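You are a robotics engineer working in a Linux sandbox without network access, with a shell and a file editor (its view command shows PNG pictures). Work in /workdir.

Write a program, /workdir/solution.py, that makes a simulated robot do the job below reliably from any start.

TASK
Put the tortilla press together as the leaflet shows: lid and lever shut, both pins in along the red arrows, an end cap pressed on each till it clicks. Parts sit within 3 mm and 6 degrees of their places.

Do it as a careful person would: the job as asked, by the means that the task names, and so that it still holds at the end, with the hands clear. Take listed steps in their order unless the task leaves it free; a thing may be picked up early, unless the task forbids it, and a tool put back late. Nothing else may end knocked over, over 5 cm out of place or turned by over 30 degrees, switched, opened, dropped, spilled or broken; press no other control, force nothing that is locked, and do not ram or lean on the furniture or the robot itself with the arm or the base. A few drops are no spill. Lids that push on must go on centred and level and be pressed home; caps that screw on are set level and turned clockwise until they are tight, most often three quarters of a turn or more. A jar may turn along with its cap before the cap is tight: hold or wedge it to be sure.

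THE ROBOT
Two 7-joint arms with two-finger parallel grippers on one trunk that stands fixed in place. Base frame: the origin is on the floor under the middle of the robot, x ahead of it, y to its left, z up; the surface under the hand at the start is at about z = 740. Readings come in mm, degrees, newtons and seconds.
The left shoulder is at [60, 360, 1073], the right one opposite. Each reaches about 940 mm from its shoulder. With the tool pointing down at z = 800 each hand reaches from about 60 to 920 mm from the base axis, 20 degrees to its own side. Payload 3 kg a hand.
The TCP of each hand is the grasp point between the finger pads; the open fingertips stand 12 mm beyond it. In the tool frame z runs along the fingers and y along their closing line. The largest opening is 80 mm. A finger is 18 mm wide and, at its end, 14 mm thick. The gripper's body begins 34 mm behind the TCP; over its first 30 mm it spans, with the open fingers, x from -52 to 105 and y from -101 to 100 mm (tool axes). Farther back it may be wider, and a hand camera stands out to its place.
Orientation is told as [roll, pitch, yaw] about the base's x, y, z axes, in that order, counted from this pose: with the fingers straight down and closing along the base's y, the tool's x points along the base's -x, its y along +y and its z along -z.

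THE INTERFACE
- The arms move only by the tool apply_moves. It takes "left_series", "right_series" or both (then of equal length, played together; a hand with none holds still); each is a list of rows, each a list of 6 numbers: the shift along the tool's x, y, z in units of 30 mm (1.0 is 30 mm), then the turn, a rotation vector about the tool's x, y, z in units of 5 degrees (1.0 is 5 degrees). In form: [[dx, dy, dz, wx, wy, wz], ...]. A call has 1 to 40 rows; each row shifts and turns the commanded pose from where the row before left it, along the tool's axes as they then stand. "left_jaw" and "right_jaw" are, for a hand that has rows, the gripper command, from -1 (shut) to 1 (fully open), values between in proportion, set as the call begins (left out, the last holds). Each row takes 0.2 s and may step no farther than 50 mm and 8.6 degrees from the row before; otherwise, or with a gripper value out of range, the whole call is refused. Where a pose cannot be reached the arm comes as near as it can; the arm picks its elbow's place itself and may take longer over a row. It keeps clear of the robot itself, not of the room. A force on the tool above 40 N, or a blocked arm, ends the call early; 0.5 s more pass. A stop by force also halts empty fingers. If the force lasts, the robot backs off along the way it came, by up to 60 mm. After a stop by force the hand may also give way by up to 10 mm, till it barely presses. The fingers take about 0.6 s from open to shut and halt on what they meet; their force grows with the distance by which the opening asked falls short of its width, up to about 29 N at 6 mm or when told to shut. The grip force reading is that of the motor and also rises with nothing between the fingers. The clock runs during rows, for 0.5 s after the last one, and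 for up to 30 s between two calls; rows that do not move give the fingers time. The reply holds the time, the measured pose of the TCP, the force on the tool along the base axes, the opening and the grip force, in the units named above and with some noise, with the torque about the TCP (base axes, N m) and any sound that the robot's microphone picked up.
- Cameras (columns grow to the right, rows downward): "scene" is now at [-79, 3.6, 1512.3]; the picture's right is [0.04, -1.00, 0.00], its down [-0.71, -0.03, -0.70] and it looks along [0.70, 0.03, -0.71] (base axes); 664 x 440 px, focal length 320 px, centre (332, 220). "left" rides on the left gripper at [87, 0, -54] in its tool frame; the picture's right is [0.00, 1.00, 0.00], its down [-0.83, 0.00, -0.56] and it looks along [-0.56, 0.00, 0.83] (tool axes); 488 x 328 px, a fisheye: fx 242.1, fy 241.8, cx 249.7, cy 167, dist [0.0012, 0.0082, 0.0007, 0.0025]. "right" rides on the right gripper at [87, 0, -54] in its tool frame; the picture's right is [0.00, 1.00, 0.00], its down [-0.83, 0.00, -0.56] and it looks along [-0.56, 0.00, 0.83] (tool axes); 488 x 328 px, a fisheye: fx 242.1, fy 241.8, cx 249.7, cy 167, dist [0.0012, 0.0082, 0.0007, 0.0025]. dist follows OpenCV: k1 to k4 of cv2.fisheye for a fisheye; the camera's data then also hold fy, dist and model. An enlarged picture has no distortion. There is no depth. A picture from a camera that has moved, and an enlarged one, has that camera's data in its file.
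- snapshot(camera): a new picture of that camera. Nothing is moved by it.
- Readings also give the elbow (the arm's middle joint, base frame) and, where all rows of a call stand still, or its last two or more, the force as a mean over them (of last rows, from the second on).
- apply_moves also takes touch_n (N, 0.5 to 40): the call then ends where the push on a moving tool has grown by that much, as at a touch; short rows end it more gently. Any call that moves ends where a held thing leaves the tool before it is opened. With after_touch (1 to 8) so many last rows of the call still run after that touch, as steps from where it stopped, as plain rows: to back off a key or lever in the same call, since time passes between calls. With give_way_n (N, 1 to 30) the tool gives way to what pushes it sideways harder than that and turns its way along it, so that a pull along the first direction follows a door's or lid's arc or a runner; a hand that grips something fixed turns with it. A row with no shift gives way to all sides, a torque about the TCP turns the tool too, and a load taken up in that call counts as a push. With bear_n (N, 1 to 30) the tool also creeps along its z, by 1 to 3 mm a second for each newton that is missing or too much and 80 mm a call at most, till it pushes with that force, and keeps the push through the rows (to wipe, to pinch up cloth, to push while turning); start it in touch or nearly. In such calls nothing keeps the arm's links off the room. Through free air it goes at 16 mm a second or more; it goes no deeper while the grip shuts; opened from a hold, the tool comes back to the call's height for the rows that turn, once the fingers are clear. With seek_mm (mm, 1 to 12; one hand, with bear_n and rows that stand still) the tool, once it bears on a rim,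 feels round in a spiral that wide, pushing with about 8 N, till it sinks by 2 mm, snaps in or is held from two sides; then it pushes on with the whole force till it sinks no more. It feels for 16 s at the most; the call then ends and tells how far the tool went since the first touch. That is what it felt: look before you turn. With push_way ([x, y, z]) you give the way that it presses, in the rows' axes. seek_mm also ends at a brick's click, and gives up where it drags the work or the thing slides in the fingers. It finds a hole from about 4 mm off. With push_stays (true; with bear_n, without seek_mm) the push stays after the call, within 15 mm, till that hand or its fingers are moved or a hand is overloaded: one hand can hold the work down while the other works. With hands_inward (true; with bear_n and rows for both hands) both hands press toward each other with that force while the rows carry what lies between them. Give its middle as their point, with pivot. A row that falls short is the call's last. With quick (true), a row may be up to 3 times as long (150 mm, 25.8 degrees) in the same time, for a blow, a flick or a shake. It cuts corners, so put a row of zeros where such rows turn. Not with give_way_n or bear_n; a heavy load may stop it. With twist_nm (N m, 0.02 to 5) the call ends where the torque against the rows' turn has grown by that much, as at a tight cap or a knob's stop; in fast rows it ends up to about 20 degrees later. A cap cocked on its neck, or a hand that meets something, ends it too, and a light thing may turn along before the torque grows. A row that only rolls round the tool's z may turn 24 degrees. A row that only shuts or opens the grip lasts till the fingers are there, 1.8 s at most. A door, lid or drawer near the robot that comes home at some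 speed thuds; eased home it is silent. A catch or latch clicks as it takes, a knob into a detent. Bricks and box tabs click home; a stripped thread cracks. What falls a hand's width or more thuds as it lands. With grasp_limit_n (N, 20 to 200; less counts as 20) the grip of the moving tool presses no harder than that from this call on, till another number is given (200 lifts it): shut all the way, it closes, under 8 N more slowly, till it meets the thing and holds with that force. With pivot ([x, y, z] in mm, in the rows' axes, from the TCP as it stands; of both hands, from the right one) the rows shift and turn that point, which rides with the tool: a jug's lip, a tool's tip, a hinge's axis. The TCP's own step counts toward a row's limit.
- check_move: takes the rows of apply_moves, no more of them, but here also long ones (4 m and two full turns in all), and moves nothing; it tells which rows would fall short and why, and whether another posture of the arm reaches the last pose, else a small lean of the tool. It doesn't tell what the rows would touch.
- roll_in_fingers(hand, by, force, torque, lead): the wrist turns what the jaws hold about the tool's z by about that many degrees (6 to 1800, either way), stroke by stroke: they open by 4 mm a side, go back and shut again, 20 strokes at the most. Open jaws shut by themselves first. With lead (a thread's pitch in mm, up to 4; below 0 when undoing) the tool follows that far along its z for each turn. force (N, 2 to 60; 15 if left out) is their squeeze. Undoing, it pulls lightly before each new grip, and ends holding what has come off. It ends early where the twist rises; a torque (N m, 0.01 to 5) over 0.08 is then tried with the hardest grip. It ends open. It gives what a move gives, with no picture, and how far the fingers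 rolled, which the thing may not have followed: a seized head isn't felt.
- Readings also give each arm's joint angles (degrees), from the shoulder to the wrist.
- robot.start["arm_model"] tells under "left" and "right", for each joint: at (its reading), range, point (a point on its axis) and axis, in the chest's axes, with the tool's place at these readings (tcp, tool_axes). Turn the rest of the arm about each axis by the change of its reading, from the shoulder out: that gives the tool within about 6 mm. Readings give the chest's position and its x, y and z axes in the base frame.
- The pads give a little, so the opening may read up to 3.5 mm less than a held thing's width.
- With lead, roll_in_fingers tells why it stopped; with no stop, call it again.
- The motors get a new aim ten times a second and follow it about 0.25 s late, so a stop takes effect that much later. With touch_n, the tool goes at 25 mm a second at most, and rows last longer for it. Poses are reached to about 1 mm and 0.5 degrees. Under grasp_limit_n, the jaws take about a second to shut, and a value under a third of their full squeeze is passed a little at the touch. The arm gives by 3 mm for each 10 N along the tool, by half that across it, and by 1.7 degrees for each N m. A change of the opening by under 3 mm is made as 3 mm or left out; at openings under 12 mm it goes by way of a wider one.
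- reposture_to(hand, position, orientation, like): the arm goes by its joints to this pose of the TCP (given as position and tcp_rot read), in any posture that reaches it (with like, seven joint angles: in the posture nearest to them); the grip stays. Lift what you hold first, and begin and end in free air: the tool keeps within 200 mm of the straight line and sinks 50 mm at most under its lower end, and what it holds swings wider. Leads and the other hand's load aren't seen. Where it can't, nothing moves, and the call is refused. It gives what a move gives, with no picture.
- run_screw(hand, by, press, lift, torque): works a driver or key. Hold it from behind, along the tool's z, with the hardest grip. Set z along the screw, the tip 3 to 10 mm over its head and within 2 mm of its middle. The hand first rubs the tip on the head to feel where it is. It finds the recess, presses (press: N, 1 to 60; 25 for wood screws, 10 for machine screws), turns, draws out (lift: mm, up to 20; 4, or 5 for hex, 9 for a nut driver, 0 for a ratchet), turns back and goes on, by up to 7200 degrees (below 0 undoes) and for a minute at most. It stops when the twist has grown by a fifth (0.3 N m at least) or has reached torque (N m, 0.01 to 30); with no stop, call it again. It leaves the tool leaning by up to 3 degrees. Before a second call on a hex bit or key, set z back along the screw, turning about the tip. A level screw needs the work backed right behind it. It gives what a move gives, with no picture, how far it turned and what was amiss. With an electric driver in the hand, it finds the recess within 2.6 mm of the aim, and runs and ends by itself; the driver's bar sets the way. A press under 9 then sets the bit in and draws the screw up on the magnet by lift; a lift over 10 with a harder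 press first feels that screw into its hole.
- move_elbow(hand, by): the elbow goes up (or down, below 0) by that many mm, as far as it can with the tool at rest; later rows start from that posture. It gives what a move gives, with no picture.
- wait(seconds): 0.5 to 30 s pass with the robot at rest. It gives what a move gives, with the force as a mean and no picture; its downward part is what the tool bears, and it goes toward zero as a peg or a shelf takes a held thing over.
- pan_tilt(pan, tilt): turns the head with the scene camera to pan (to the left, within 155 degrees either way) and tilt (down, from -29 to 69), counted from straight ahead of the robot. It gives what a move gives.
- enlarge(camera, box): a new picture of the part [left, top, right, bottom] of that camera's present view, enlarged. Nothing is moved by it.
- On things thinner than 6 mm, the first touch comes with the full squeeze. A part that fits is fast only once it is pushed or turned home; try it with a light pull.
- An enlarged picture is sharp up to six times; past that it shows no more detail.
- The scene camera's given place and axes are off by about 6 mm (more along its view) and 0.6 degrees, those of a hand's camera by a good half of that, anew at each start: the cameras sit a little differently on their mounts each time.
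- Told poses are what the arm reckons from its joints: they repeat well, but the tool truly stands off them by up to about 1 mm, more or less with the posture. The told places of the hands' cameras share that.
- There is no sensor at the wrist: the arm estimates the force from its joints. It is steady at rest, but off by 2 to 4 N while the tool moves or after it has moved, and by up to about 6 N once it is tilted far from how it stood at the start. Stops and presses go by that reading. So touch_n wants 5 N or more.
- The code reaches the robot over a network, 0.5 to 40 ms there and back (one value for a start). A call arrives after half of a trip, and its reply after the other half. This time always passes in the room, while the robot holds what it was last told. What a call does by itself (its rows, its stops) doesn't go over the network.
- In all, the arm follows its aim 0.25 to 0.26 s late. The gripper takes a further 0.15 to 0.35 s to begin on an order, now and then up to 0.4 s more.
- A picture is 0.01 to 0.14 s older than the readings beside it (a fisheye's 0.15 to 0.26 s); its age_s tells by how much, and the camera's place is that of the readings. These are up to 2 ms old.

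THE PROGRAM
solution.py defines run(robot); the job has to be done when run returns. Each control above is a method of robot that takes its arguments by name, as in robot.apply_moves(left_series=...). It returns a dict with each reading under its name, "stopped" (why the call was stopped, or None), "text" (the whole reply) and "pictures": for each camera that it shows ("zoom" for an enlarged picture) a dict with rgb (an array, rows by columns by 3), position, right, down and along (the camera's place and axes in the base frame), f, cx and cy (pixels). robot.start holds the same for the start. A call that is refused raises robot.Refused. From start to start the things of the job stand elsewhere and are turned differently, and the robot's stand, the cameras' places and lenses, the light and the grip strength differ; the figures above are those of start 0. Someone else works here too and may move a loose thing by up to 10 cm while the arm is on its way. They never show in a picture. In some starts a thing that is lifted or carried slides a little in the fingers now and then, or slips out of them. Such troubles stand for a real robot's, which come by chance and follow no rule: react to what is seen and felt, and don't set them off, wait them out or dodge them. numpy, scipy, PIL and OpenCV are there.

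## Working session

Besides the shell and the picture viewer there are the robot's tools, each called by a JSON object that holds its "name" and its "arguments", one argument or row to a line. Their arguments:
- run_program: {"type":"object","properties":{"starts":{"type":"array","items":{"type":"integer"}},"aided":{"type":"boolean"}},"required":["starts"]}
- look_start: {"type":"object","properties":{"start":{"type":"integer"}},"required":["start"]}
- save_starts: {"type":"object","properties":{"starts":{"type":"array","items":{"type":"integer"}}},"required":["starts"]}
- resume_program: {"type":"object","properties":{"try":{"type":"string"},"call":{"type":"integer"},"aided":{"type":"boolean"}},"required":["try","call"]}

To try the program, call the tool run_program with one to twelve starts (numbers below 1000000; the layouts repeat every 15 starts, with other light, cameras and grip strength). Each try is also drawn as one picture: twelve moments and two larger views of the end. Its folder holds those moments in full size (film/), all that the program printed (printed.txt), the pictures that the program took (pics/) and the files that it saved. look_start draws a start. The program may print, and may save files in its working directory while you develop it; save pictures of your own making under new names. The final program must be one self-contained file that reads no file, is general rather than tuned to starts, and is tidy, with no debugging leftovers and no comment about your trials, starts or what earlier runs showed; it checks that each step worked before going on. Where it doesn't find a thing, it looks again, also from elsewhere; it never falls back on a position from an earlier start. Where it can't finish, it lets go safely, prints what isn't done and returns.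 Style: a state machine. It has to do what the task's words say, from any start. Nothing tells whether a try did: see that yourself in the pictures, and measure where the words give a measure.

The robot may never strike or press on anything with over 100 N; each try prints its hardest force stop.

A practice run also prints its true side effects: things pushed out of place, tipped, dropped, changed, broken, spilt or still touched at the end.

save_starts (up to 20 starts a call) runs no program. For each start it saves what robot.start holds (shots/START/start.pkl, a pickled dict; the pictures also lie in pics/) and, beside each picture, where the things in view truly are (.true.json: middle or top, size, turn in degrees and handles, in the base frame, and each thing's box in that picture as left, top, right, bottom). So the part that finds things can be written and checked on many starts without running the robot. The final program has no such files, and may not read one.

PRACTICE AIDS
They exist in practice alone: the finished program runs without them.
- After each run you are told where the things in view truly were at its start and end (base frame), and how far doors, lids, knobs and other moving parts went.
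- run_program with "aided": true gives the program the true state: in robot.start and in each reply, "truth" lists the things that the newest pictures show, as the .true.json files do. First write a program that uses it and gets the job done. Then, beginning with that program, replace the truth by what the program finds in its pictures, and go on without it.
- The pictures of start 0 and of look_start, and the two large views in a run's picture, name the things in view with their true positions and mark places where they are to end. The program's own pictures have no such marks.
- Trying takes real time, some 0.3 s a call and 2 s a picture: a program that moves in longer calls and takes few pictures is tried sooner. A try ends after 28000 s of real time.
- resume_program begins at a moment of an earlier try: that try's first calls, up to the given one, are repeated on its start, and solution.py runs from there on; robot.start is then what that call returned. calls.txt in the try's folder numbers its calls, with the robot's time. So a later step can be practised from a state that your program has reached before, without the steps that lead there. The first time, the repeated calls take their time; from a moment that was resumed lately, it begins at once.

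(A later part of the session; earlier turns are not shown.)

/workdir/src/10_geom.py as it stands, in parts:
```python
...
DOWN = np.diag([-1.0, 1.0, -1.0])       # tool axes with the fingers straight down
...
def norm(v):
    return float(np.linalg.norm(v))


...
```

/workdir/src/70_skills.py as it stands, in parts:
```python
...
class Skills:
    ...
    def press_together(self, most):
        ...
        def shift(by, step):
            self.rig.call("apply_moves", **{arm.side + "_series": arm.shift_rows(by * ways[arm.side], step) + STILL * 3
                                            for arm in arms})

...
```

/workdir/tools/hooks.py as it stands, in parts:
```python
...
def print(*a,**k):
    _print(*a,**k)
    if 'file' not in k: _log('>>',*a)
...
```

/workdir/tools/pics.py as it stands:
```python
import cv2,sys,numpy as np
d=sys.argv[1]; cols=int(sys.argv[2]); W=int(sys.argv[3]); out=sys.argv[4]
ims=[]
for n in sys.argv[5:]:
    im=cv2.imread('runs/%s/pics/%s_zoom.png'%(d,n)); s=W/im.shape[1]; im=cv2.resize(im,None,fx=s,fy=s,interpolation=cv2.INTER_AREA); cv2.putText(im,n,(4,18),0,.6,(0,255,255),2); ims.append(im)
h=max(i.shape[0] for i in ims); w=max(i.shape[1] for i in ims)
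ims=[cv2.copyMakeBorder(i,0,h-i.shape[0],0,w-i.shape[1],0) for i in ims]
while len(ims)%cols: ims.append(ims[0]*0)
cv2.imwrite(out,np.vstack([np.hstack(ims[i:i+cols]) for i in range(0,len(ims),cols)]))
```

View /workdir/v/a.png

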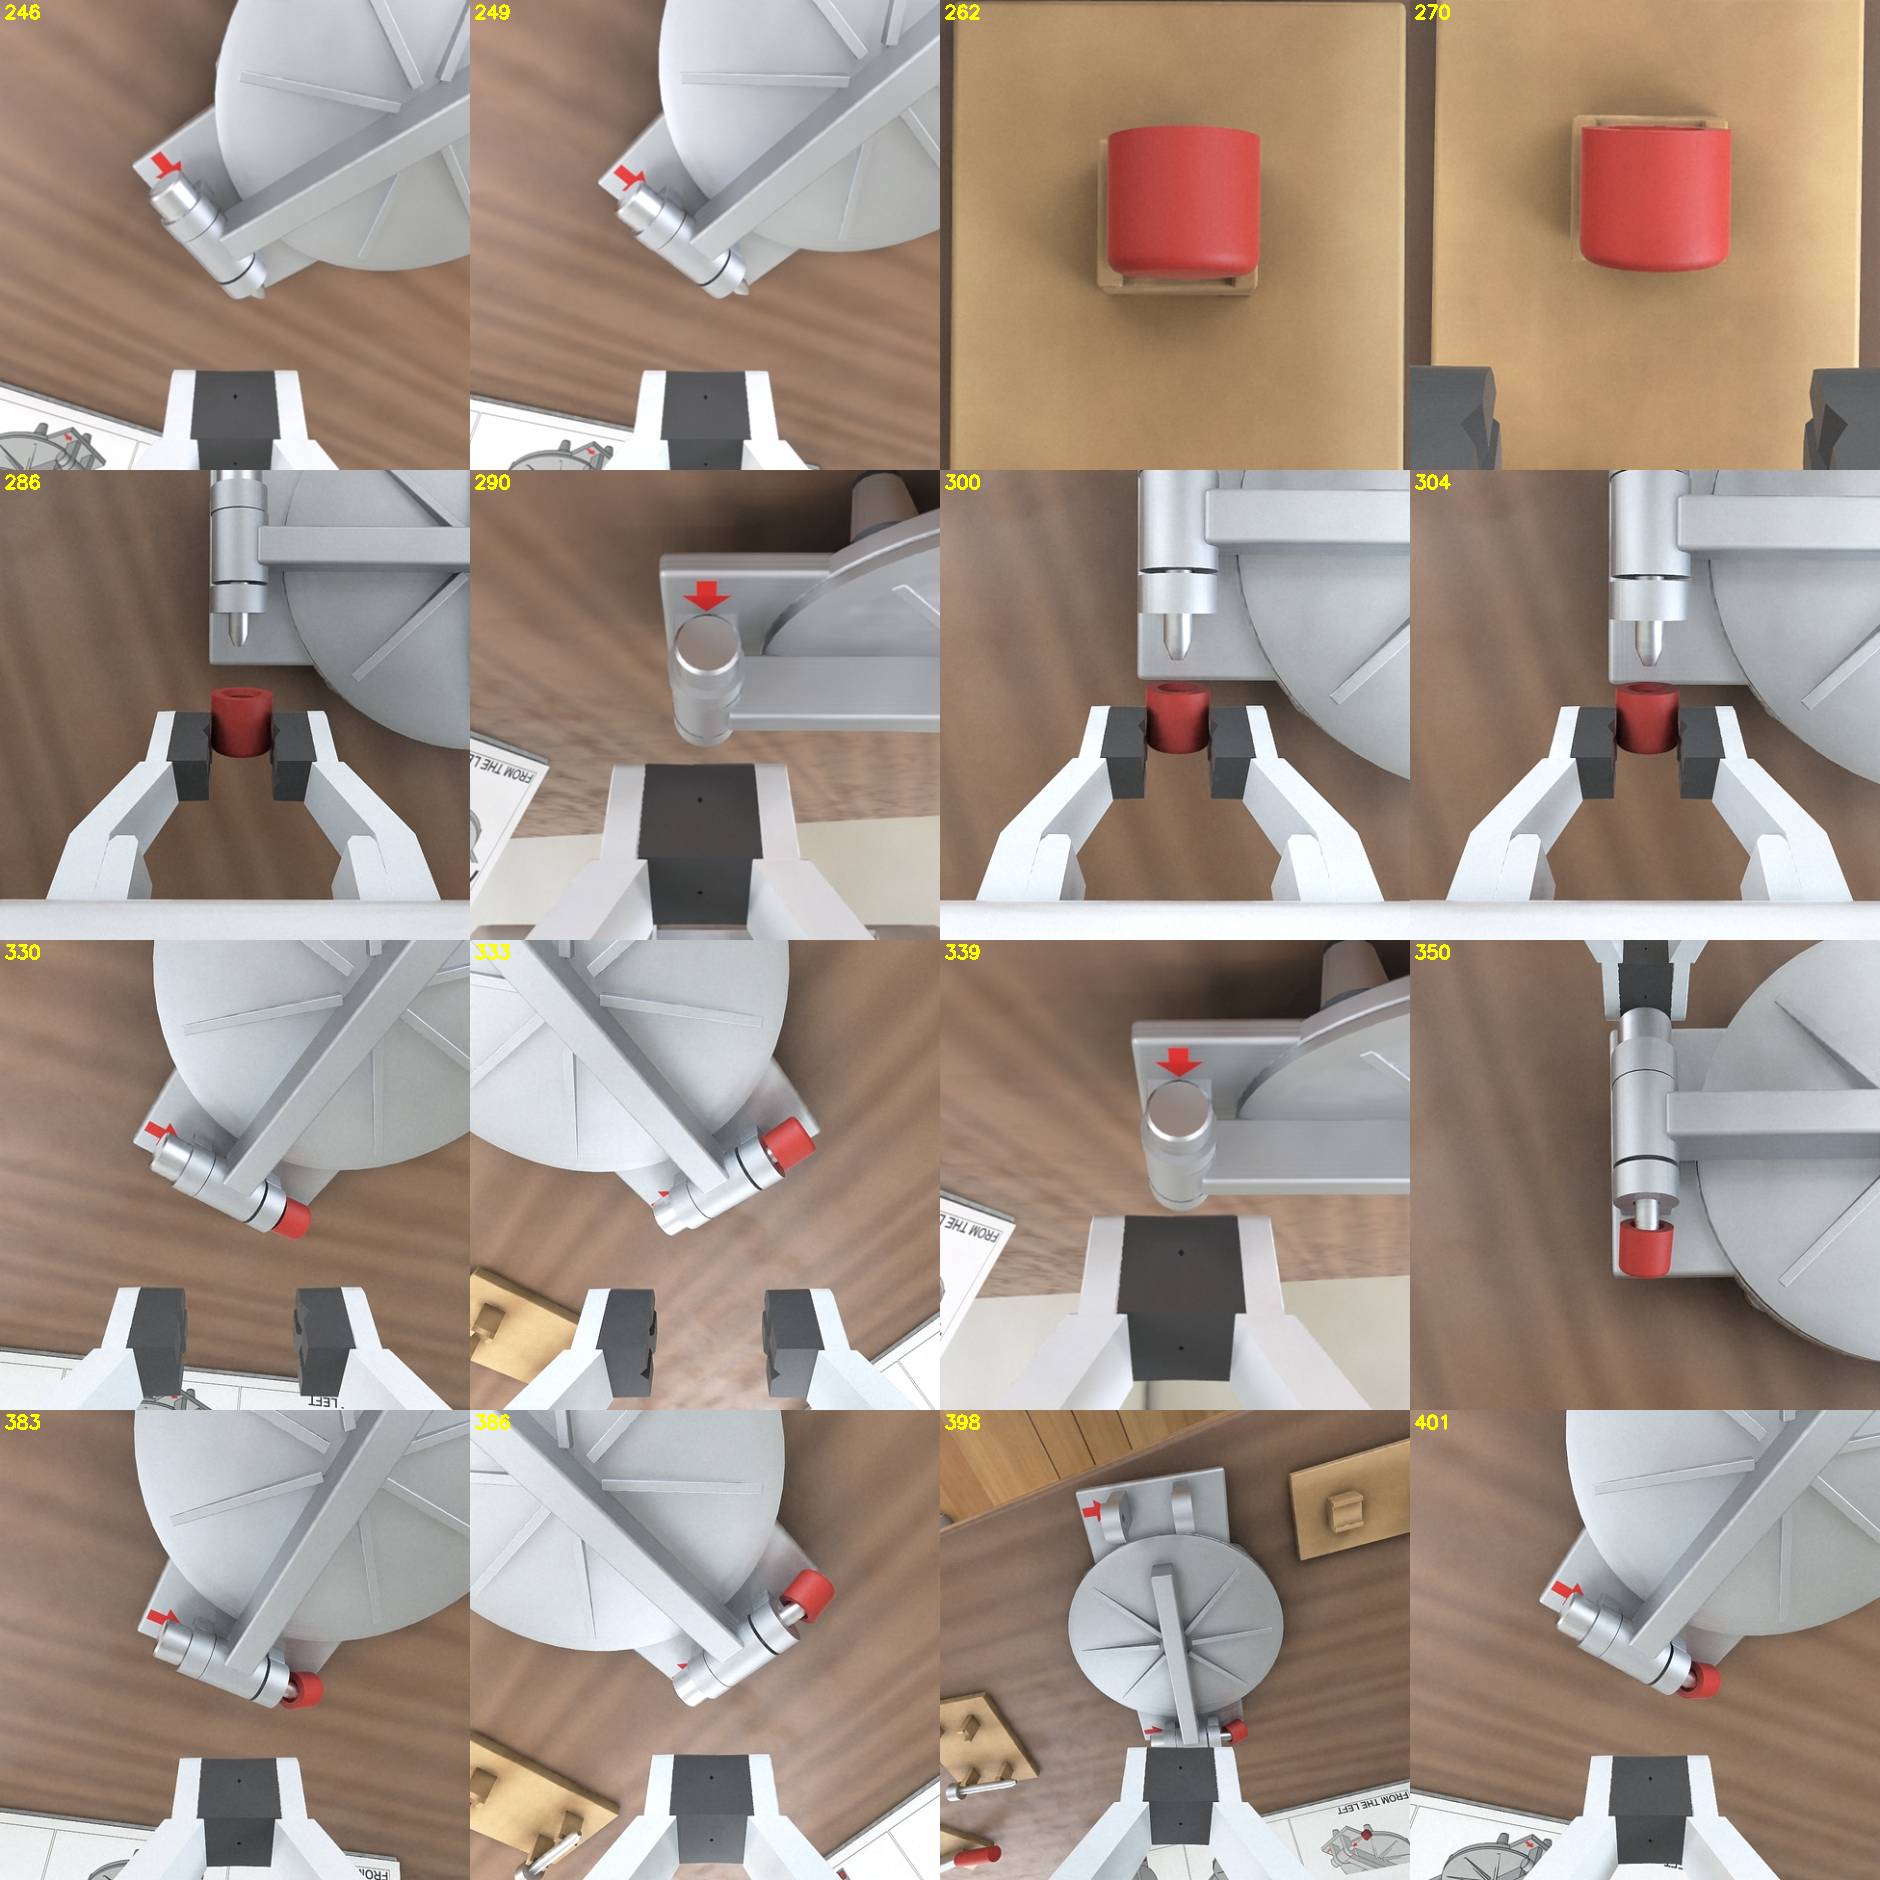

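```bash
cd /workdir && sed -n '/def view_press/,$p' src/70_skills.py; sed -n 1,13p src/70_skills.py; sed -n 264,345p runs/056_start249/calls.txt | tr '\n' ';' | sed 's/apply_moves/m/g'; echo; grep -n "CAP\b\|CAP =" -A3 src/20_shapes.py | head -40; grep -n "^BACKING\|^PRESSING" -A2 src/*.py; grep -n "^STEPS" -A14 src/40_world.py
```

```text
    def view_press(self, step):
        """Two views of the press from about where a step is done, or of the whole press if there is no step."""
        base, arm = self.world.base, self.arms[step.sides[0] if step else "left"]
        self.make_way(arm)
        point = base.pose(step.hole * [1, 0.9 if step.small else 0.6, 1] if step else 50 * EZ)
        distance, radius = (270, 150) if step is None else (190, 95) if step.small else (230, 130)
        return [self.sight(arm, point, distance, radius, around(base.pose.yaw + 90 + turned)) for turned in (35, -35)]

    def fit_press(self, views, more=(), left_out=()):
        """Fits the base, each part on it and some more guesses, all as things of their own; gives the parts' poses."""
        world, base = self.world, self.world.base
        whole = Guess(BASE, base.pose, (2, 2, 0.7, 0.03, 0.03, 0.5), expected=on_table(base.pose))
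        parts = [Guess(step.kind.shape, base.pose @ step.seat, PINNED[step.kind]) for step in STEPS[:world.done]]
        for reaches in ((4, 2.5), (1.5, 1)):
            fit(views, [whole, *parts, *more], world.bodies(base, *left_out), reaches=reaches)
            for guess in (*parts, *more):
                guess.expected = whole.pose @ base.pose.inv @ guess.expected
            base.pose = self.anchor = whole.pose
        if whole.support < 0.4:
            raise Trouble("the base is not where it was seen")
        return [guess.pose for guess in parts]

    def find_seated(self, step, part, views):
        """Tells whether a part shows at or near its seat, and gives it that pose."""
        world, best = self.world, None
        starts = [step.seat @ HALF_TURN] * (step.kind is LID_KIND) + [step.seat]
        starts += [step.seat.shifted(out * unit(step.out)) for out in np.arange(7, norm(step.out) - 5, 7) if step.small]
        for start in starts:
            guess = Guess(part.shape, world.base.pose @ start, AT_SEAT[step.kind])
            self.fit_press(views, [guess], [part])
            colours = [view.colour_fit(part.shape, guess.pose, world.bodies(part), 1) for view in views if step.small]
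            guess.score = guess.support * min(colours, default=1) * min(1, guess.shown / 50)
            best = guess if best is None or guess.score > best.score else best
            if step.small and best.score > 0.65:
                break
        there = best.score > 0.5 and step.offsets(world.base.pose.inv @ best.pose)[0] > -2.5
        if there:
            part.pose = best.pose
        return there

    def set_fingertips(self, index, grip, out, others, beyond=0):
        """Puts shut fingertips against a pin or cap that is `out` mm from its seat, and pushes to `beyond` the seat."""
        step, base = STEPS[index], self.world.base
        seating = self.planner.seating(index, base.pose, others, [grip])
        if seating is None:
            raise Trouble(f"the {step.name} is out of reach")
        arm = seating.arm

        def tool(by):
            return base.pose @ seating.seat.shifted(by * unit(step.out)) @ grip.pose

        arm.jaws(0)
        arm.travel(backed(tool(out + 6), 55))
        self.see_ears(arm, arm.look(base.pose(step.hole), 70), step.hole)
        if arm.feel(tool(out + 6)):
            raise Trouble(f"something is in the way of the {step.name}")
        arm.settle(tool(out + 6))
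        arm.feel(tool(-beyond), 10)
        return arm

    def withdraw(self, arm, step):
        arm.shift(self.world.base.pose.R @ unit(step.out) * 5, 3)
        self.back_off(arm)

    def press_together(self, most):
        """Both hands press toward each other till the cap clicks or gives way, then ease off; tells whether it clicked."""
        self.rig.sounds.clear()
        arms = self.arms.values()
        ways = {arm.side: arm.sign * self.world.base.pose.R[:, 0] for arm in arms}

        def shift(by, step):
            self.rig.call("apply_moves", **{arm.side + "_series": arm.shift_rows(by * ways[arm.side], step) + STILL * 3
                                            for arm in arms})

        def force():
            return min(-arm.force @ ways[arm.side] for arm in arms)

        pressed = peak = 0.0
        while not self.rig.sounds and force() < most and pressed < 26 and (peak < 10 or force() > peak):
            peak = max(peak, force())
            shift(1.5, 0.75)
            pressed += 1.5
        while pressed > 0 and force() > 3:
            ease = min(pressed, 0.5 * force())
            shift(-ease, 1.5)
            pressed -= ease
        return bool(self.rig.sounds)


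# ---------------------------------------------------------------- looking and handling

IN_HAND = {LID_KIND: (0.5, 6, 4, 5, 0.5, 0.4), LEVER_KIND: (0.5, 6, 4, 5, 1, 0.5), PIN_KIND: (0.5, 4, 2, 5, 0.1, 1),
           CAP_KIND: (0.3, 2, 1.6, 1.5, 0.1, 1)}       # how far a part may lie from its grip, in mm and degrees
AT_SEAT = {LID_KIND: (2, 2, 0.3, 0.2, 0.2, 1), LEVER_KIND: (1, 2, 0.3, 0.2, 0.2, 1), PIN_KIND: (0.5, 5, 0.5, 0.5, 0.1, 0.5),
           CAP_KIND: (0.5, 5, 0.5, 1, 0.1, 1)}       # and from its seat
PINNED = {LID_KIND: (2, 0.1, 0.02, 0.02, 0.02, 1), LEVER_KIND: (1, 0.1, 0.05, 0.05, 0.05, 1),
          PIN_KIND: (0.1, 0.5, 0.1, 0.1, 0.1, 0.1), CAP_KIND: (0.1, 0.5, 0.1, 0.1, 0.1, 0.1)}       # and its play there
DEPTH_PER_ZOOM = 190.0      # mm by which the base is seen lower in a calibration, for each unit of a camera's zoom


264 442.4 s enlarge;265 443.6 s m;266 444.8 s m;267 445.8 s wait;268 445.9 s enlarge;269 447.3 s m;270 448.4 s m;271 449.6 s m;272 450.7 s m;273 452.7 s m;274 454.4 s m;275 456.2 s m;276 457.9 s m;277 459.6 s m;278 461.4 s m;279 463.1 s m;280 464.9 s m;281 467.6 s m;282 470.2 s m;283 471.5 s m;284 473.4 s m;285 475.0 s m;286 476.3 s m;287 478.1 s m;288 479.6 s m;289 484.6 s m;290 487.7 s m;291 488.8 s wait;292 488.8 s enlarge;293 492.0 s m;294 493.0 s wait;295 493.1 s enlarge;296 497.3 s m;297 498.6 s reposture_to;298 500.4 s m;299 505.1 s m;300 506.2 s wait;301 506.2 s enlarge;302 510.0 s m;303 511.2 s m;304 512.3 s m;305 513.5 s m;306 514.6 s m;307 516.5 s m;308 518.9 s m;309 522.6 s m;310 523.7 s wait;311 523.7 s enlarge;312 527.7 s m;313 528.9 s m;314 530.0 s m;315 531.1 s m;316 532.3 s m;317 534.2 s m;318 536.0 s m;319 537.7 s m;320 539.5 s m;321 541.2 s m;322 543.0 s m;323 544.7 s m;324 546.4 s m;325 548.2 s m;326 549.9 s m;327 551.7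 s m;328 553.4 s m;329 555.1 s m;330 556.9 s m;331 558.6 s m;332 559.9 s m;333 561.2 s m;334 563.0 s m;335 564.5 s m;336 565.9 s m;337 567.6 s m;338 569.1 s m;339 574.1 s m;340 577.3 s m;341 578.3 s wait;342 578.4 s enlarge;343 581.5 s m;344 582.6 s wait;345 582.6 s enlarge;
223:CAP = Shape([rod(0 * EY, EY, [(-8, 7.5), (-6.5, 9), (8, 9)], red=True)], bore(8 * EY, EY, 5.9), spacing=1.5)
224:PLAIN_CAP = Shape(CAP.solids, spacing=1.5)
225-PIN_REST = rest_shape(120, 90, [box((x - 7.6, x + 7.6), (y - 3, y + 3), (8, 30)) for x in (-35, 35) for y in (-17, 22)])
226-CAP_REST = rest_shape(120, 60, [box((x - 9.5, x + 9.5), (-9.5, 9.5), (8, 22)) for x in (-30, 30)])
227-LEVER_REST = rest_shape(70, 200, [box((-11.3, 11.3), (y - 4, y + 4), (8, 22)) for y in (-33, 65)])
src/40_world.py:157:BACKING = Grip(-19.3, 6, -1, 0, 0, 25)      # shut fingertips against the head of a pin
src/40_world.py:158:PRESSING = Grip(-22.3, 5, 1, 0, 0, 35)      # and against the end of a cap
src/40_world.py-159-
src/40_world.py-160-
155:STEPS = (hinge_steps("lid", LID_KIND, Pose(PLATE_TOP * EZ), ["left", "right"], LOW_BORE)
156-         + hinge_steps("lever", LEVER_KIND, Pose(TALL_BORE), ["right", "left"], TALL_BORE))
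157-BACKING = Grip(-19.3, 6, -1, 0, 0, 25)      # shut fingertips against the head of a pin
158-PRESSING = Grip(-22.3, 5, 1, 0, 0, 35)      # and against the end of a cap
159-
160-
161-@functools.lru_cache(maxsize=None)
162-def press_shape(done):
163-    """The base with the parts of that many steps on it."""
164-    return press_shape(done - 1).joined(STEPS[done - 1].kind.shape, STEPS[done - 1].seat) if done else BASE
165-
166-
167-class Thing:
168-    def __init__(self, kind, pose=None):
169-        self.kind, self.name, self.shape = kind, kind.name, kind.shape
```

```bash
cd /workdir && cat tools/hooks.py; grep -h "press_together\|heard\|click" runs/048_start15*/log.txt runs/052_*/log.txt | cut -c1-200 | head -50
```

```text
# ---- dev hooks (not part of the final program)
import time as _t, pickle as _pk, os as _os
_LOG=open('log.txt','w'); _N=[0]; _T0=_t.time(); _JOB=[None]
_TR={}
Pose.__repr__=lambda s:"(%.1f, %.1f, %.1f | %.1f, %.1f, %.1f)" % (*s.p, *Rotation.from_matrix(s.R).as_euler("xyz", degrees=True))
def _log(*a): print('%5.0f'%(_t.time()-_T0),*a,file=_LOG,flush=True)
def _overlay(view,things):
    im=view.rgb.copy()
    for shape,pose in things:
        P,T,w=shape.outline(pose.inv(view.pose.p)); P=pose(P); ok=view.shows(P)
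        for u,ww in zip(view.project(P[ok]),w[ok]): cv2.circle(im,(int(u[0]*16),int(u[1]*16)),13,(0,255,0) if ww>.5 else (0,160,255),-1,cv2.LINE_AA,4)
    return im
_VIEWS=[]
_view_init=View.__init__
def _vi(self,picture,camera,hands=()):
    _view_init(self,picture,camera,hands); self.n=len(_VIEWS); self.last={}
    c=View.__new__(View); c.__dict__.update({k:v for k,v in self.__dict__.items() if k not in ('image','rgb')}); _VIEWS.append(c)
    _os.makedirs('views',exist_ok=True); _pk.dump(picture,open('views/%d.pkl'%self.n,'wb'))
View.__init__=_vi
View.__getstate__=lambda s:{k:v for k,v in s.__dict__.items() if k not in ('image','redness','reds','last')}
Camera.zoom=1.0; Load.lined_up=None
def _vs(s,d): s.__dict__.update(d); s.__dict__.setdefault('told_f',d.get('f')); s.last={}; s.image=cv2.GaussianBlur(np.log(s.rgb.astype(np.float32) + 25), (0, 0), 1.0)
View.__setstate__=_vs
def _rss():
    import resource; return resource.getrusage(resource.RUSAGE_SELF).ru_maxrss//1024
_fit=fit
def _name(shape):
    for k in ('BASE','LID','LEVER','PIN','CAP','PIN_REST','CAP_REST','LEVER_REST','TABLE','LEAFLET'):
        if globals()[k] is shape: return k
    return 'PRESS' if len(shape.solids)>10 else 'pads'
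def fit(views,guesses,blockers=(),cameras=(),reaches=(6,4,2.5,1.5,1)):
    before=[g.pose for g in guesses]
    _fit(views,guesses,blockers,cameras,reaches)
    for g in guesses:
        for v in g.views or views:
            v.last.setdefault(_name(g.shape),[]).append((g.support,g.shape,g.pose))
    if views[0].camera is not _JOB[0].rig.scene and not _QUIET:
        _log('   fit v%s'%[v.n for v in views],' '.join('%s %.2f %dmm d(%.1f,%.1f)'%(_name(g.shape),g.support,g.shown,*b.gap(g.pose)) for g,b in zip(guesses,before)))
def _wrap(cls,name,after=None):
    f=getattr(cls,name)
    def g(self,*a,**k):
        if after is None: _log(name.upper(),'done',self.world.done,'call',_N[0],'MB',_rss()); _save(self,name); _STATE[0]=name
        try: r=f(self,*a,**k)
        except Trouble: raise
        except Exception:
            import traceback; _print('BUG',traceback.format_exc()); raise
        if after: after(self,r,*a,**k)
        return r
    g.__name__=name; setattr(cls,name,g)
for _n in 'survey look_around calibrate resume plan move_base uncover fetch put_aside hand_over ferry set_down insert_pin push_pin put_cap press_cap check centre recover finish'.split(): _wrap(Job,_n)
_wrap(Arm,'feel',lambda s,r,goal,*a: _log('  feel',s.side,goal,'touch' if r else '','e',np.round(s.pose.p-goal.p,1),'F',s.force))
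_wrap(Arm,'travel',lambda s,r,goal: goal is s.park or _log('  travel',s.side,goal,'e',np.round(s.pose.p-goal.p,1)))
_wrap(Arm,'jaws',lambda s,r,o: _log('  jaws',s.side,o,s.opening))
_wrap(Skills,'calibrate_camera',lambda s,r,arm: _log('  camera',arm.side,arm.camera.pose,'zoom %.4f'%arm.camera.zoom,s.world.base.pose))
_QUIET=[]; _see_load=Skills.see_load
def _sl(self,arm,v):
    _QUIET.append(1)
    try: _see_load(self,arm,v)
    finally:
        _QUIET.pop(); l=v.last[_name(arm.load.thing.shape)]; l.sort(key=lambda x:-sum(x[2].gap(arm.pose@arm.load.place))); del l[:-1]
        _log('   fit v[%d] %s %.2f'%(v.n,arm.load.thing.name.upper(),l[-1][0]))
    _log('  load',arm.load.grip.pose@arm.load.place,arm.load.thing.name,_err(arm.load.thing,arm.pose@arm.load.place),'basez %.1f'%self.world.base.pose.p[2])
Skills.see_load=_sl
_wrap(Skills,'find_seated',lambda s,r,step,part,v: _log('  seated',step.name,r,part.pose and (s.world.base.pose.inv@part.pose),part.pose and np.round(step.offsets(s.world.base.pose.inv@part.pose),1)))
_wrap(Skills,'fit_press',lambda s,r,*a: _log('  press',s.world.base.pose,_err(s.world.base,s.world.base.pose),*[s.world.base.pose.inv@p for p in r[::3]]))
_wrap(Skills,'see_ears',lambda s,r,*a: _log('  ears',np.round((s.anchor.inv@s.world.base.pose).p,1)))
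_TRUTH={}
def _err(thing,pose):
    c=[t for k,t in _TRUTH.items() if k[0].endswith(thing.name)]
    if not c or pose is None: return ''
    m=pose(thing.kind.shape.middle); t=min(c,key=lambda t:norm(np.array(t['centre'])-m))
    return 'truth-est %s'%np.round(np.array(t['centre'])-m,1)
_wrap(Skills,'refit',lambda s,r,thing: thing is s.world.base or _log('  at',thing.name,thing.pose,_err(thing,thing.pose)))
_call=Rig.call
def _c(self,control,**a):
    t=_t.time(); r=_call(self,control,**a); _N[0]+=1; e=_TR.setdefault(control,[0,0]); e[0]+=1; e[1]+=_t.time()-t
    if r.get('truth') and control in ('enlarge','snapshot'):
        for n in {t['name'] for t in r['truth']}:
            for k in [k for k in _TRUTH if k[0]==n]: del _TRUTH[k]
        for i,t in enumerate(r['truth']): _TRUTH[t['name'],i]=t
    odd={k:str(v)[:70] for k,v in r.items() if not k.startswith(('left_','right_','left joints','right joints','stopped in','stops so far','chest','head','text','truth','pictures','clock')) and v}
    if odd: _log('  !',odd)
    if control=='reposture_to': _log('  reposture',a['hand'],r['clock'],self.arms[a['hand']].joints)
    if 'left_series' in a and 'right_series' in a: _log('  both',*[(x.pose.p.round(1),x.force,x.opening) for x in self.arms.values()])
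    return r
Rig.call=_c
_print=print
def print(*a,**k):
    _print(*a,**k)
    if 'file' not in k: _log('>>',*a)
def _statics(job):
    d={'robot':job.rig.robot}
    for k,v in globals().items():
        if isinstance(v,(Kind,Shape,type)) and not k.startswith('_'): d[k]=v
        if isinstance(v,Kind):
            for i,g in enumerate([*v.grips,*v.spare_grips]): d[k,i]=g
    for i in range(1,7): d['press',i]=press_shape(i)
    return d
def _save(job,name):
    ids={id(v):k for k,v in _statics(job).items()}
    class P(_pk.Pickler):
        def persistent_id(s,o): return ids.get(id(o))
    _os.makedirs('states',exist_ok=True)
    with open('states/%d_%s.pkl'%(_N[0],name),'wb') as f: P(f).dump({k:v for k,v in job.__dict__.items() if k!='survey'})
def _restore(job):
    d=_statics(job)
    class U(_pk.Unpickler):
        def persistent_load(s,k): return d[k]
    global RESTORE
    S={p:U(open('/workdir/runs/'+p,'rb')).load() for p in RESTORE}; st=job.rig.robot.start
    RESTORE=min(S,key=lambda p:sum(norm(a.told.p-st[s+'_position']) for s,a in S[p]['arms'].items())+norm(getattr(S[p]['arms']['left'],'joints',np.zeros(7))-st['left_joint angles'])/100); _log(RESTORE)
    job.__dict__.update(S[RESTORE]); job.setbacks=0; job.stuck=STUCK
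    for s,a in job.arms.items(): a.upright=Arm(None,s).upright; a.read(job.rig.robot.start)
    n,name=RESTORE.split('/')[-1][:-4].split('_',1); _N[0]=int(n)
    def first(): del job.survey; return getattr(job,name)()
    job.survey=first
_RNG=[]
_follow=Arm.follow
def _f(self,poses,**o):
    if self.load and DROPS and self.load.thing.name==DROPS[0] and len(poses)>6 and not o and (_JOB[0].world.done>2 or _RNG[0].random()<0.6):
        DROPS.pop(0); k=int(_RNG[0].integers(2,len(poses)-1)); _follow(self,poses[:k]); _log('  DROP',self.load.thing.name,self.pose)
        self.rig.call('apply_moves',**{self.side+'_series':rows_through([self.pose,*poses[k:k+4]]),self.side+'_jaw':-0.25}); self.jaws(0)
    return _follow(self,poses,**o)
Arm.follow=_f
_STATE=['']; _LEFT=[FAULTS]
def _chaos(name):
    f=getattr(Arm,name)
    def g(self,*a,**k):
        r=f(self,*a,**k)
        deep=bool(self.load and self.load.lined_up and self.pose.gap(self.load.lined_up)[0]>10)
        if _LEFT[0] and _STATE[0] not in ('recover','finish','calibrate') and (self.pose.p[2]<TABLE_Z+75 or _STATE[0]=='hand_over') and _RNG[0].random()<(0.22 if deep else 0.15 if _STATE[0]=='hand_over' else 0.035):
            _LEFT[0]-=1; raise Trouble('injected in %s after %s%s'%(_STATE[0],name,' deep'*deep))
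        return r
    setattr(Arm,name,g)
_chaos('look'); _chaos('feel')
def run(robot):
    job=_JOB[0]=Job(robot)
    _RNG.append(np.random.default_rng(int(abs(robot.start['left_position'][0]*1000))+SEED))
    if RESTORE: _restore(job)
    try: job.run()
    finally:
        _os.makedirs('views',exist_ok=True)
        for v in _VIEWS:
            th=[]; v.rgb=_pk.load(open('views/%d.pkl'%v.n,'rb'))['rgb']
            for k,l in v.last.items(): th+=[(s,p) for _,s,p in ([l[-1]] if v.camera is not job.rig.scene else sorted(l,key=lambda x:-x[0])[:1])]
            cv2.imwrite('views/%d.jpg'%v.n,_overlay(v,th)[...,::-1],[1,92]); v.rgb=None
        _pk.dump([dict(camera=(v.camera.pose.p,v.camera.pose.R),zoom=v.camera.zoom,hands=[(p.p,p.R) for _,p in v.hands],last={k:[(a,p.p,p.R) for a,_,p in l] for k,l in v.last.items()}) for v in _VIEWS],open('views.pkl','wb'))
        _log('END calls',_N[0],{k:(n,round(t)) for k,(n,t) in _TR.items()})
  479   ! {'heard': 'snap'}
  830   ! {'heard': 'snap'}
  429   ! {'heard': 'snap'}
  827   ! {'heard': 'snap'}
  454   ! {'heard': 'snap'}
  825   ! {'heard': 'snap'}
  431   ! {'heard': 'snap'}
  826   ! {'heard': 'snap'}
  407   ! {'heard': 'snap'}
  733   ! {'heard': 'snap'}
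  498   ! {'heard': 'snap'}
  842   ! {'heard': 'snap'}
  436   ! {'heard': 'snap'}
  820   ! {'heard': 'snap'}
  449   ! {'heard': 'snap'}
  849   ! {'heard': 'snap'}
  395   ! {'heard': 'snap'}
  632   ! {'heard': 'snap'}
  419   ! {'heard': 'snap'}
  658   ! {'heard': 'snap'}
  445   ! {'heard': 'snap'}
  670   ! {'heard': 'snap'}
```

```bash
cd /workdir && grep -A1 -B9 "snap" runs/052_start234/log.txt | cut -c1-230 | sed 's/array//g' | head -30; cat > solution.py <<'EOF'
import numpy as np
from scipy.spatial.transform import Rotation
def run(robot):
    S=[[0]*6]; DOWN=np.diag([-1.,1,-1]); a=np.radians(-101); X=np.array([np.cos(a),np.sin(a),0]); Y=np.array([-np.sin(a),np.cos(a),0]); B=np.array([X,Y,[0,0,1]])
    def show(t,r):
        print(t,*[(s[0],(B@(np.array(r[s+'_position'])-[724,112,782])).round(1).tolist(),(B@r.get(s+'_mean force',r[s+'_contact_force'])).round(1).tolist(),r[s+'_opening']) for s in('left','right')],r.get('heard'),r.get('stopped'))
    r=robot.start; show('start',r)
    robot.enlarge(camera='left',box=[170,110,330,270])
    for k in range(14):
        rows={s+'_series':[np.r_[(0.75*g*X)@(Rotation.from_euler('xyz',r[s+'_tcp_rot'],degrees=True).as_matrix()@DOWN)/30,0,0,0].tolist()]*2+S*3 for s,g in(('left',1),('right',-1))}
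        r=robot.apply_moves(**rows); show(k,r)
        if k in(3,6,8): robot.enlarge(camera='left',box=[170,110,330,270])
        if r.get('heard') or r.get('stopped'): break
    robot.enlarge(camera='left',box=[170,110,330,270])
EOF
```

```text
  401    fit v[51] CAP 0.81
  401   load (0.0, 0.4, -0.1 | 0.8, 0.1, -0.6) cap truth-est [ 0.4  0.6 -0.2] basez 740.1
  401    fit v[51] BASE 0.82 129mm d(1.2,0.0)
  401   ears [-1.1 -1.5  0.2]
  409   feel left (735.0, 157.8, 793.0 | 179.9, -34.2, -107.4)  e [0.7 1.5 0.6] F [2.21 3.29 0.72]
  411   both (([735.6, 159.6, 793.8]), ([3.2 , 5.09, 0.17]), 16.8) (([709.1,  71.2, 789.2]), ([-1.77, -7.44,  0.14]), 0.0)
  413   both (([735.9, 159.5, 793.9]), ([ 3.97,  8.48, -0.21]), 16.8) (([709.3,  71.3, 789. ]), ([ -4.48, -13.15,   1.09]), 0.0)
  415   both (([735.5, 159.6, 793.6]), ([ 4.61, 10.28,  0.04]), 16.8) (([709.4,  71.3, 789.1]), ([ -5.12, -15.19,   1.6 ]), 0.0)
  416   both (([735.7, 159.8, 793.8]), ([ 5.32, 13.49,  0.38]), 16.8) (([710. ,  71.7, 789.2]), ([ -6.71, -17.38,   2.16]), 0.0)
  419   ! {'heard': 'snap'}
  419   both (([736.2, 159.5, 794.1]), ([ 5.95, 14.57,  0.32]), 16.8) (([710.7,  72.6, 789. ]), ([ -7.05, -20.72,   1.8 ]), 0.0)
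--
  644    fit v[82] CAP 0.79
  644   load (0.0, 0.4, 0.7 | 0.4, -0.0, -0.3) cap truth-est [ 0.9  0.6 -0.6] basez 739.9
  644    fit v[82] BASE 0.76 105mm d(0.2,0.0)
  644   ears [-0.8 -1.1  0.2]
  649   feel left (546.6, 218.6, 810.2 | -179.9, -34.6, -107.2)  e [ 0.9 -0.1  0.1] F [1.5  1.57 0.29]
  651   both (([547.4, 218.8, 810.5]), ([2.59, 4.71, 0.7 ]), 16.8) (([520.1, 130.7, 805.3]), ([-0.79, -4.69,  0.22]), 0.0)
  652   both (([547.4, 218.9, 811.3]), ([3.67, 7.42, 0.58]), 16.8) (([520.6, 130.8, 805.2]), ([-2.62, -8.  ,  0.38]), 0.0)
  654   both (([547.8, 219. , 811. ]), ([ 2.82, 11.43,  0.36]), 16.8) (([520.6, 131.3, 805.2]), ([ -3.85, -10.59,   1.09]), 0.0)
  656   both (([547.7, 219.1, 811.3]), ([ 4.26, 12.74,  0.21]), 16.8) (([520.7, 131.2, 805.2]), ([ -4.98, -13.9 ,   1.7 ]), 0.0)
  658   ! {'heard': 'snap'}
  658   both (([547.1, 218.7, 811.6]), ([ 3.96, 16.49, -0.1 ]), 16.8) (([521.1, 131.7, 805.2]), ([ -7.56, -17.59,   2.92]), 0.0)
--
  677   travel left (568.1, 130.3, 959.7 | -180.0, 0.0, -162.5) e [-0.5 -0.3  0.3]
  680   travel left (590.6, 201.4, 959.7 | 180.0, 0.0, 127.5) e [0.2 0.3 0.1]
  681    fit v[85, 86] BASE 0.81 1722mm d(0.4,0.1) LID 0.86 1399mm d(0.3,0.4) PIN 0.76 134mm d(0.3,0.0) CAP 0.74 160mm d(0.6,0.0) LEVER 0.64 1050mm d(1.0,0.1) PIN 0.75 142mm d(1.1,0.0) CAP 0.82 154mm d(0.2,0.0)
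  682    fit v[85, 86] BASE 0.81 1725mm d(0.1,0.0) LID 0.86 1399mm d(0.1,0.0) PIN 0.85 103mm d(0.3,0.1) CAP 0.76 161mm d(0.3,0.1) LEVER 0.65 1058mm d(0.5,0.1) PIN 0.79 144mm d(0.4,0.1) CAP 0.84 156mm d(0.3,0.1)
  682   press (629.8, 149.9, 739.9 | 0.0, 0.0, -107.5) truth-est [1.2 0.8 0.1] (0.3, 0.2, 28.0 | 0.0, -0.0, 0.4) (1.3, -100.4, 61.0 | -0.1, 0.0, 0.2)
  682 >> The lid lies 0.3 mm and the lever 0.9 mm off the middle.
```

{"name": "resume_program", "arguments": {
  "try": "056_start249",
  "call": 273
}}

```text
start 249: the program ran to its end; ended at 473 s after 18 calls; force stops 1, the hardest at 40 N; side effects: press base is still touched; press pin0 is still touched; press cap1 is still touched; picture: runs/057_start249/film.png
truly, at the start (base frame, mm): press base middle [696.0, 95.0, 776.0], turned -59.0 degrees; press lid middle [772.0, 374.0, 753.0], turned 137.0 degrees; press lever middle [874.0, -268.0, 762.0], turned 13.0 degrees; hinge pin middle [668.0, -92.0, 770.0], turned -6.0 degrees; hinge pin middle [737.0, -99.0, 770.0], turned -6.0 degrees; end cap middle [591.0, 343.0, 769.0], turned 176.0 degrees; end cap middle [587.0, 283.0, 769.0], turned 176.0 degrees; cap rest middle [590.0, 313.0, 751.0], turned -94.0 degrees; pin rest middle [702.0, -98.0, 755.0], turned -96.0 degrees; lever rest middle [809.0, -276.0, 751.0], turned -57.0 degrees
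truly, at the end (base frame, mm): press base middle [630.0, 154.0, 776.0], turned -107.0 degrees; press lid middle [645.0, 149.0, 781.0], turned -108.0 degrees; press lever middle [874.0, -268.0, 762.0], turned 13.0 degrees; hinge pin middle [725.0, 125.0, 783.0], turned -22.0 degrees; hinge pin middle [738.0, -99.0, 770.0], turned -6.0 degrees; end cap middle [591.0, 343.0, 769.0], turned 176.0 degrees; end cap middle [736.0, 156.0, 783.0], turned 133.0 degrees; pin rest middle [702.0, -97.0, 755.0], turned -96.0 degrees; cap rest middle [589.0, 313.0, 751.0], turned -94.0 degrees; leaflet middle [1026.0, 121.0, 873.0], turned -86.0 degrees; lever rest middle [809.0, -276.0, 751.0], turned -57.0 degrees
start ('l', [-50.0, 2.2, 9.6], [-3.0, 0.8, 2.4], 17.0) ('r', [41.4, -12.1, 5.9], [6.5, -0.8, 1.6], 0.0) None None
0 ('l', [-49.4, 2.0, 9.5], [-5.5, 0.7, 3.2], 17.0) ('r', [41.2, -11.9, 5.8], [11.8, -1.7, 2.3], 0.0) None None
1 ('l', [-49.4, 2.3, 9.6], [-7.4, 0.0, 3.3], 17.0) ('r', [41.1, -11.9, 5.7], [14.0, -1.8, 2.5], 0.0) None None
2 ('l', [-49.5, 2.4, 9.6], [-9.7, 0.9, 2.8], 17.0) ('r', [40.8, -11.7, 5.7], [16.7, -3.2, 1.5], 0.0) None None
3 ('l', [-48.9, 2.4, 9.7], [-12.4, 1.0, 2.8], 17.0) ('r', [40.3, -11.3, 5.7], [18.4, -3.0, 1.7], 0.0) None None
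4 ('l', [-49.3, 2.6, 9.7], [-15.3, 1.7, 1.6], 17.0) ('r', [39.9, -10.7, 5.6], [21.3, -4.2, 2.6], 0.0) None None
5 ('l', [-49.7, 3.0, 9.8], [-17.2, 1.6, 2.0], 17.0) ('r', [39.4, -10.3, 5.6], [25.3, -4.6, 3.3], 0.0) None None
6 ('l', [-49.8, 3.1, 9.9], [-20.2, 0.8, 2.0], 17.0) ('r', [39.2, -9.9, 5.4], [27.8, -5.1, 3.7], 0.0) None None
7 ('l', [-49.8, 3.1, 10.0], [-22.0, 2.1, 1.4], 17.0) ('r', [39.1, -9.9, 5.4], [30.0, -5.5, 4.2], 0.0) None None
8 ('l', [-48.5, 2.9, 10.2], [-22.5, 2.1, 2.8], 16.8) ('r', [38.6, -9.5, 5.4], [31.9, -5.8, 4.7], 0.0) None None
9 ('l', [-49.2, 3.4, 10.6], [-25.3, 2.4, 2.0], 16.8) ('r', [37.9, -8.8, 5.2], [33.9, -6.5, 5.0], 0.0) None None
10 ('l', [-49.4, 3.5, 10.8], [-28.7, 2.4, 1.4], 17.0) ('r', [36.7, -7.8, 5.1], [35.6, -5.6, 4.6], 0.0) None None
11 ('l', [-49.5, 3.6, 10.8], [-30.5, 0.9, 1.8], 17.0) ('r', [36.4, -7.6, 5.1], [37.4, -6.4, 5.0], 0.0) None None
12 ('l', [-49.8, 3.6, 10.7], [-0.8, 0.6, -0.2], 17.0) ('r', [37.6, -6.1, 6.5], [3.3, 1.4, 0.8], 5.5) None stopped in row 3 (right hand): the force on the tool passed its limit at 40 N (the readings are from after the stop); the commanded pose is now the measured one
```

```bash
cd /workdir && L=$(ls runs/057_start249/pics | grep zoom.png | cut -c1-3); python3 tools/pics.py 057_start249 3 600 v/a.png $L; sed -n '/^PIN = /,/^CAP/p' src/20_shapes.py; grep -n "def hinge_steps" -A12 src/40_world.py; grep -n "CAP_KIND = " -B1 -A4 src/40_world.py
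```

```text
PIN = Shape([rod(0 * EY, EY, [(-6, 8), (-5, 9), (6, 9)]), rod(0 * EY, EY, [(6, 4), (60, 4), (PIN_TIP, 1.5)])],
            spacing=1.5)
CAP = Shape([rod(0 * EY, EY, [(-8, 7.5), (-6.5, 9), (8, 9)], red=True)], bore(8 * EY, EY, 5.9), spacing=1.5)
149:def hinge_steps(name, kind, seat, sides, hole):
150-    return [Step(name, kind, seat, 28 * EZ, sides, hole),
151-            Step("pin of the " + name, PIN_KIND, Pose(hole + 30 * EX, rz(90)), 68 * EX, ["right"], hole),
152-            Step("cap of the " + name, CAP_KIND, Pose(hole - 32.5 * EX, rz(-90)), -19 * EX, ["left"], hole)]
153-
154-
155-STEPS = (hinge_steps("lid", LID_KIND, Pose(PLATE_TOP * EZ), ["left", "right"], LOW_BORE)
156-         + hinge_steps("lever", LEVER_KIND, Pose(TALL_BORE), ["right", "left"], TALL_BORE))
157-BACKING = Grip(-19.3, 6, -1, 0, 0, 25)      # shut fingertips against the head of a pin
158-PRESSING = Grip(-22.3, 5, 1, 0, 0, 35)      # and against the end of a cap
159-
160-
161-@functools.lru_cache(maxsize=None)
122-                rolls=both_ways(5, 10, 15, 20, 25), rises=(0, 1, 2.8, 4))
123:CAP_KIND = Kind("cap", CAP, 1.5, yaws(15, 90, 270), Pose(9 * EZ), [Pose(R=rx(-90))], slack=(3, 3, 1.5, 2, 0.1, 15),
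124-                grips=[Grip(-7.5, 10, 1, 17, 30, 35), Grip(-5, 10, -1, 17, 30, 25)],
125-                spare_grips=[Grip(0, 7, way, 17, 32, pitch) for pitch in PITCHES for way in (-1, 1)] + toppling_grips(),
126-                rolls=both_ways(5, 10, 15), rises=(0, 1, 2))
127-PIN_REST_KIND = Kind("pin rest", PIN_REST, 3, yaws(5, 0, 180), twins=[HALF_TURN], enough=0.35)
```

View /workdir/v/a.png

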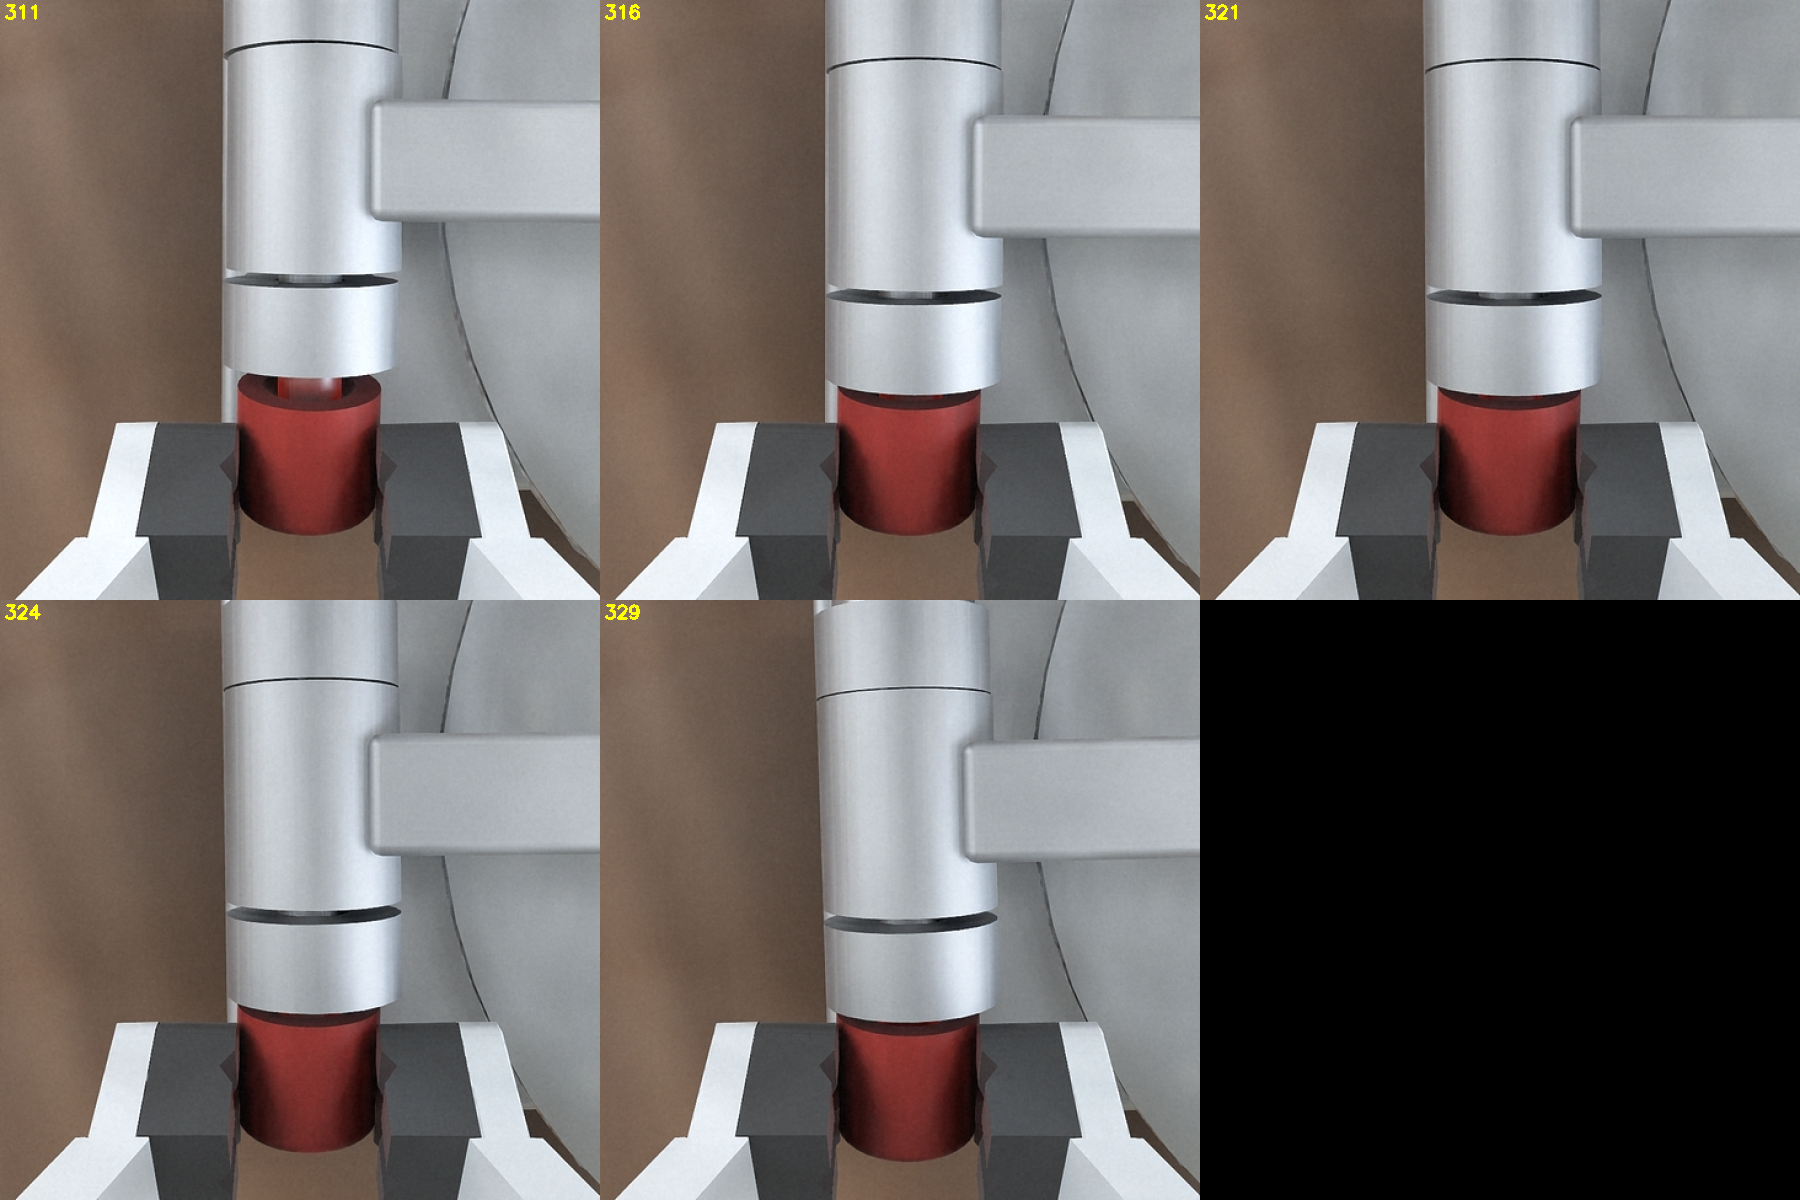

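```bash
cd /workdir && cat > exp/press.py <<'EOF'
import numpy as np
from scipy.spatial.transform import Rotation
def run(robot):
    S=[[0]*6]; DOWN=np.diag([-1.,1,-1]); a=np.radians(-107); X=np.array([np.cos(a),np.sin(a),0]); Y=np.array([-np.sin(a),np.cos(a),0]); B=np.array([X,Y,[0,0,1]])
    R=lambda r,s: Rotation.from_euler('xyz',r[s+'_tcp_rot'],degrees=True).as_matrix()@DOWN
    def show(t,r):
        print(t,*[(s[0],(B@(np.array(r[s+'_position'])-[724,125,782])).round(1).tolist(),(B@r.get(s+'_mean force',r[s+'_contact_force'])).round(1).tolist()) for s in('left','right')],r['left_tcp_rot'],r.get('heard'),r.get('stopped'))
    def truth():
        for t in robot.enlarge(camera='left',box=[170,110,330,270]).get('truth',[]):
            if np.linalg.norm(np.array(t['centre'])-[724,125,782])<60: print('   ',t['name'],(B@(np.array(t['centre'])-[724,125,782])).round(1),{k:v for k,v in t.items() if k not in('name','centre','box')})
    r=robot.start; show('start',r); truth()
    def move(r,l=(0,0,0),rr=(0,0,0),w=(0,0,0)):
        return robot.apply_moves(left_series=[np.r_[(np.array(l)@B)@R(r,'left')/60,(np.array(w)@B)@R(r,'left')/10].tolist()]*2+S*3, right_series=[np.r_[(np.array(rr)@B)@R(r,'right')/60,0,0,0].tolist()]*2+S*3)
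    for l,w in FIRST:
        r=move(r,l,w=w); show((l,w),r)
    for k in range(6):
        r=move(r,(1.5,0,0),(-1.5,0,0))
        if r.get('heard') or r.get('stopped'): break
    show(k,r); truth()
    for l,w in THEN:
        if r.get('heard') or r.get('stopped'): break
        r=move(r,l,w=w); show((l,w),r)
    truth()
O=(0,0,0)
EOF
cp exp/press.py solution.py; echo "FIRST=[]; THEN=[((0,0,1),O)]*3+[((0,0,-3),O)]+[((0,0,-1),O)]*3+[((0,0,3),O)]+[((0,1.5,0),O)]*2+[((0,-3,0),O)]+[((0,-1.5,0),O)]*2+[((0,3,0),O)]+[(O,(0,2,0))]*3+[(O,(0,-4,0))]*3" >> solution.py
```

```text
(no output)
```

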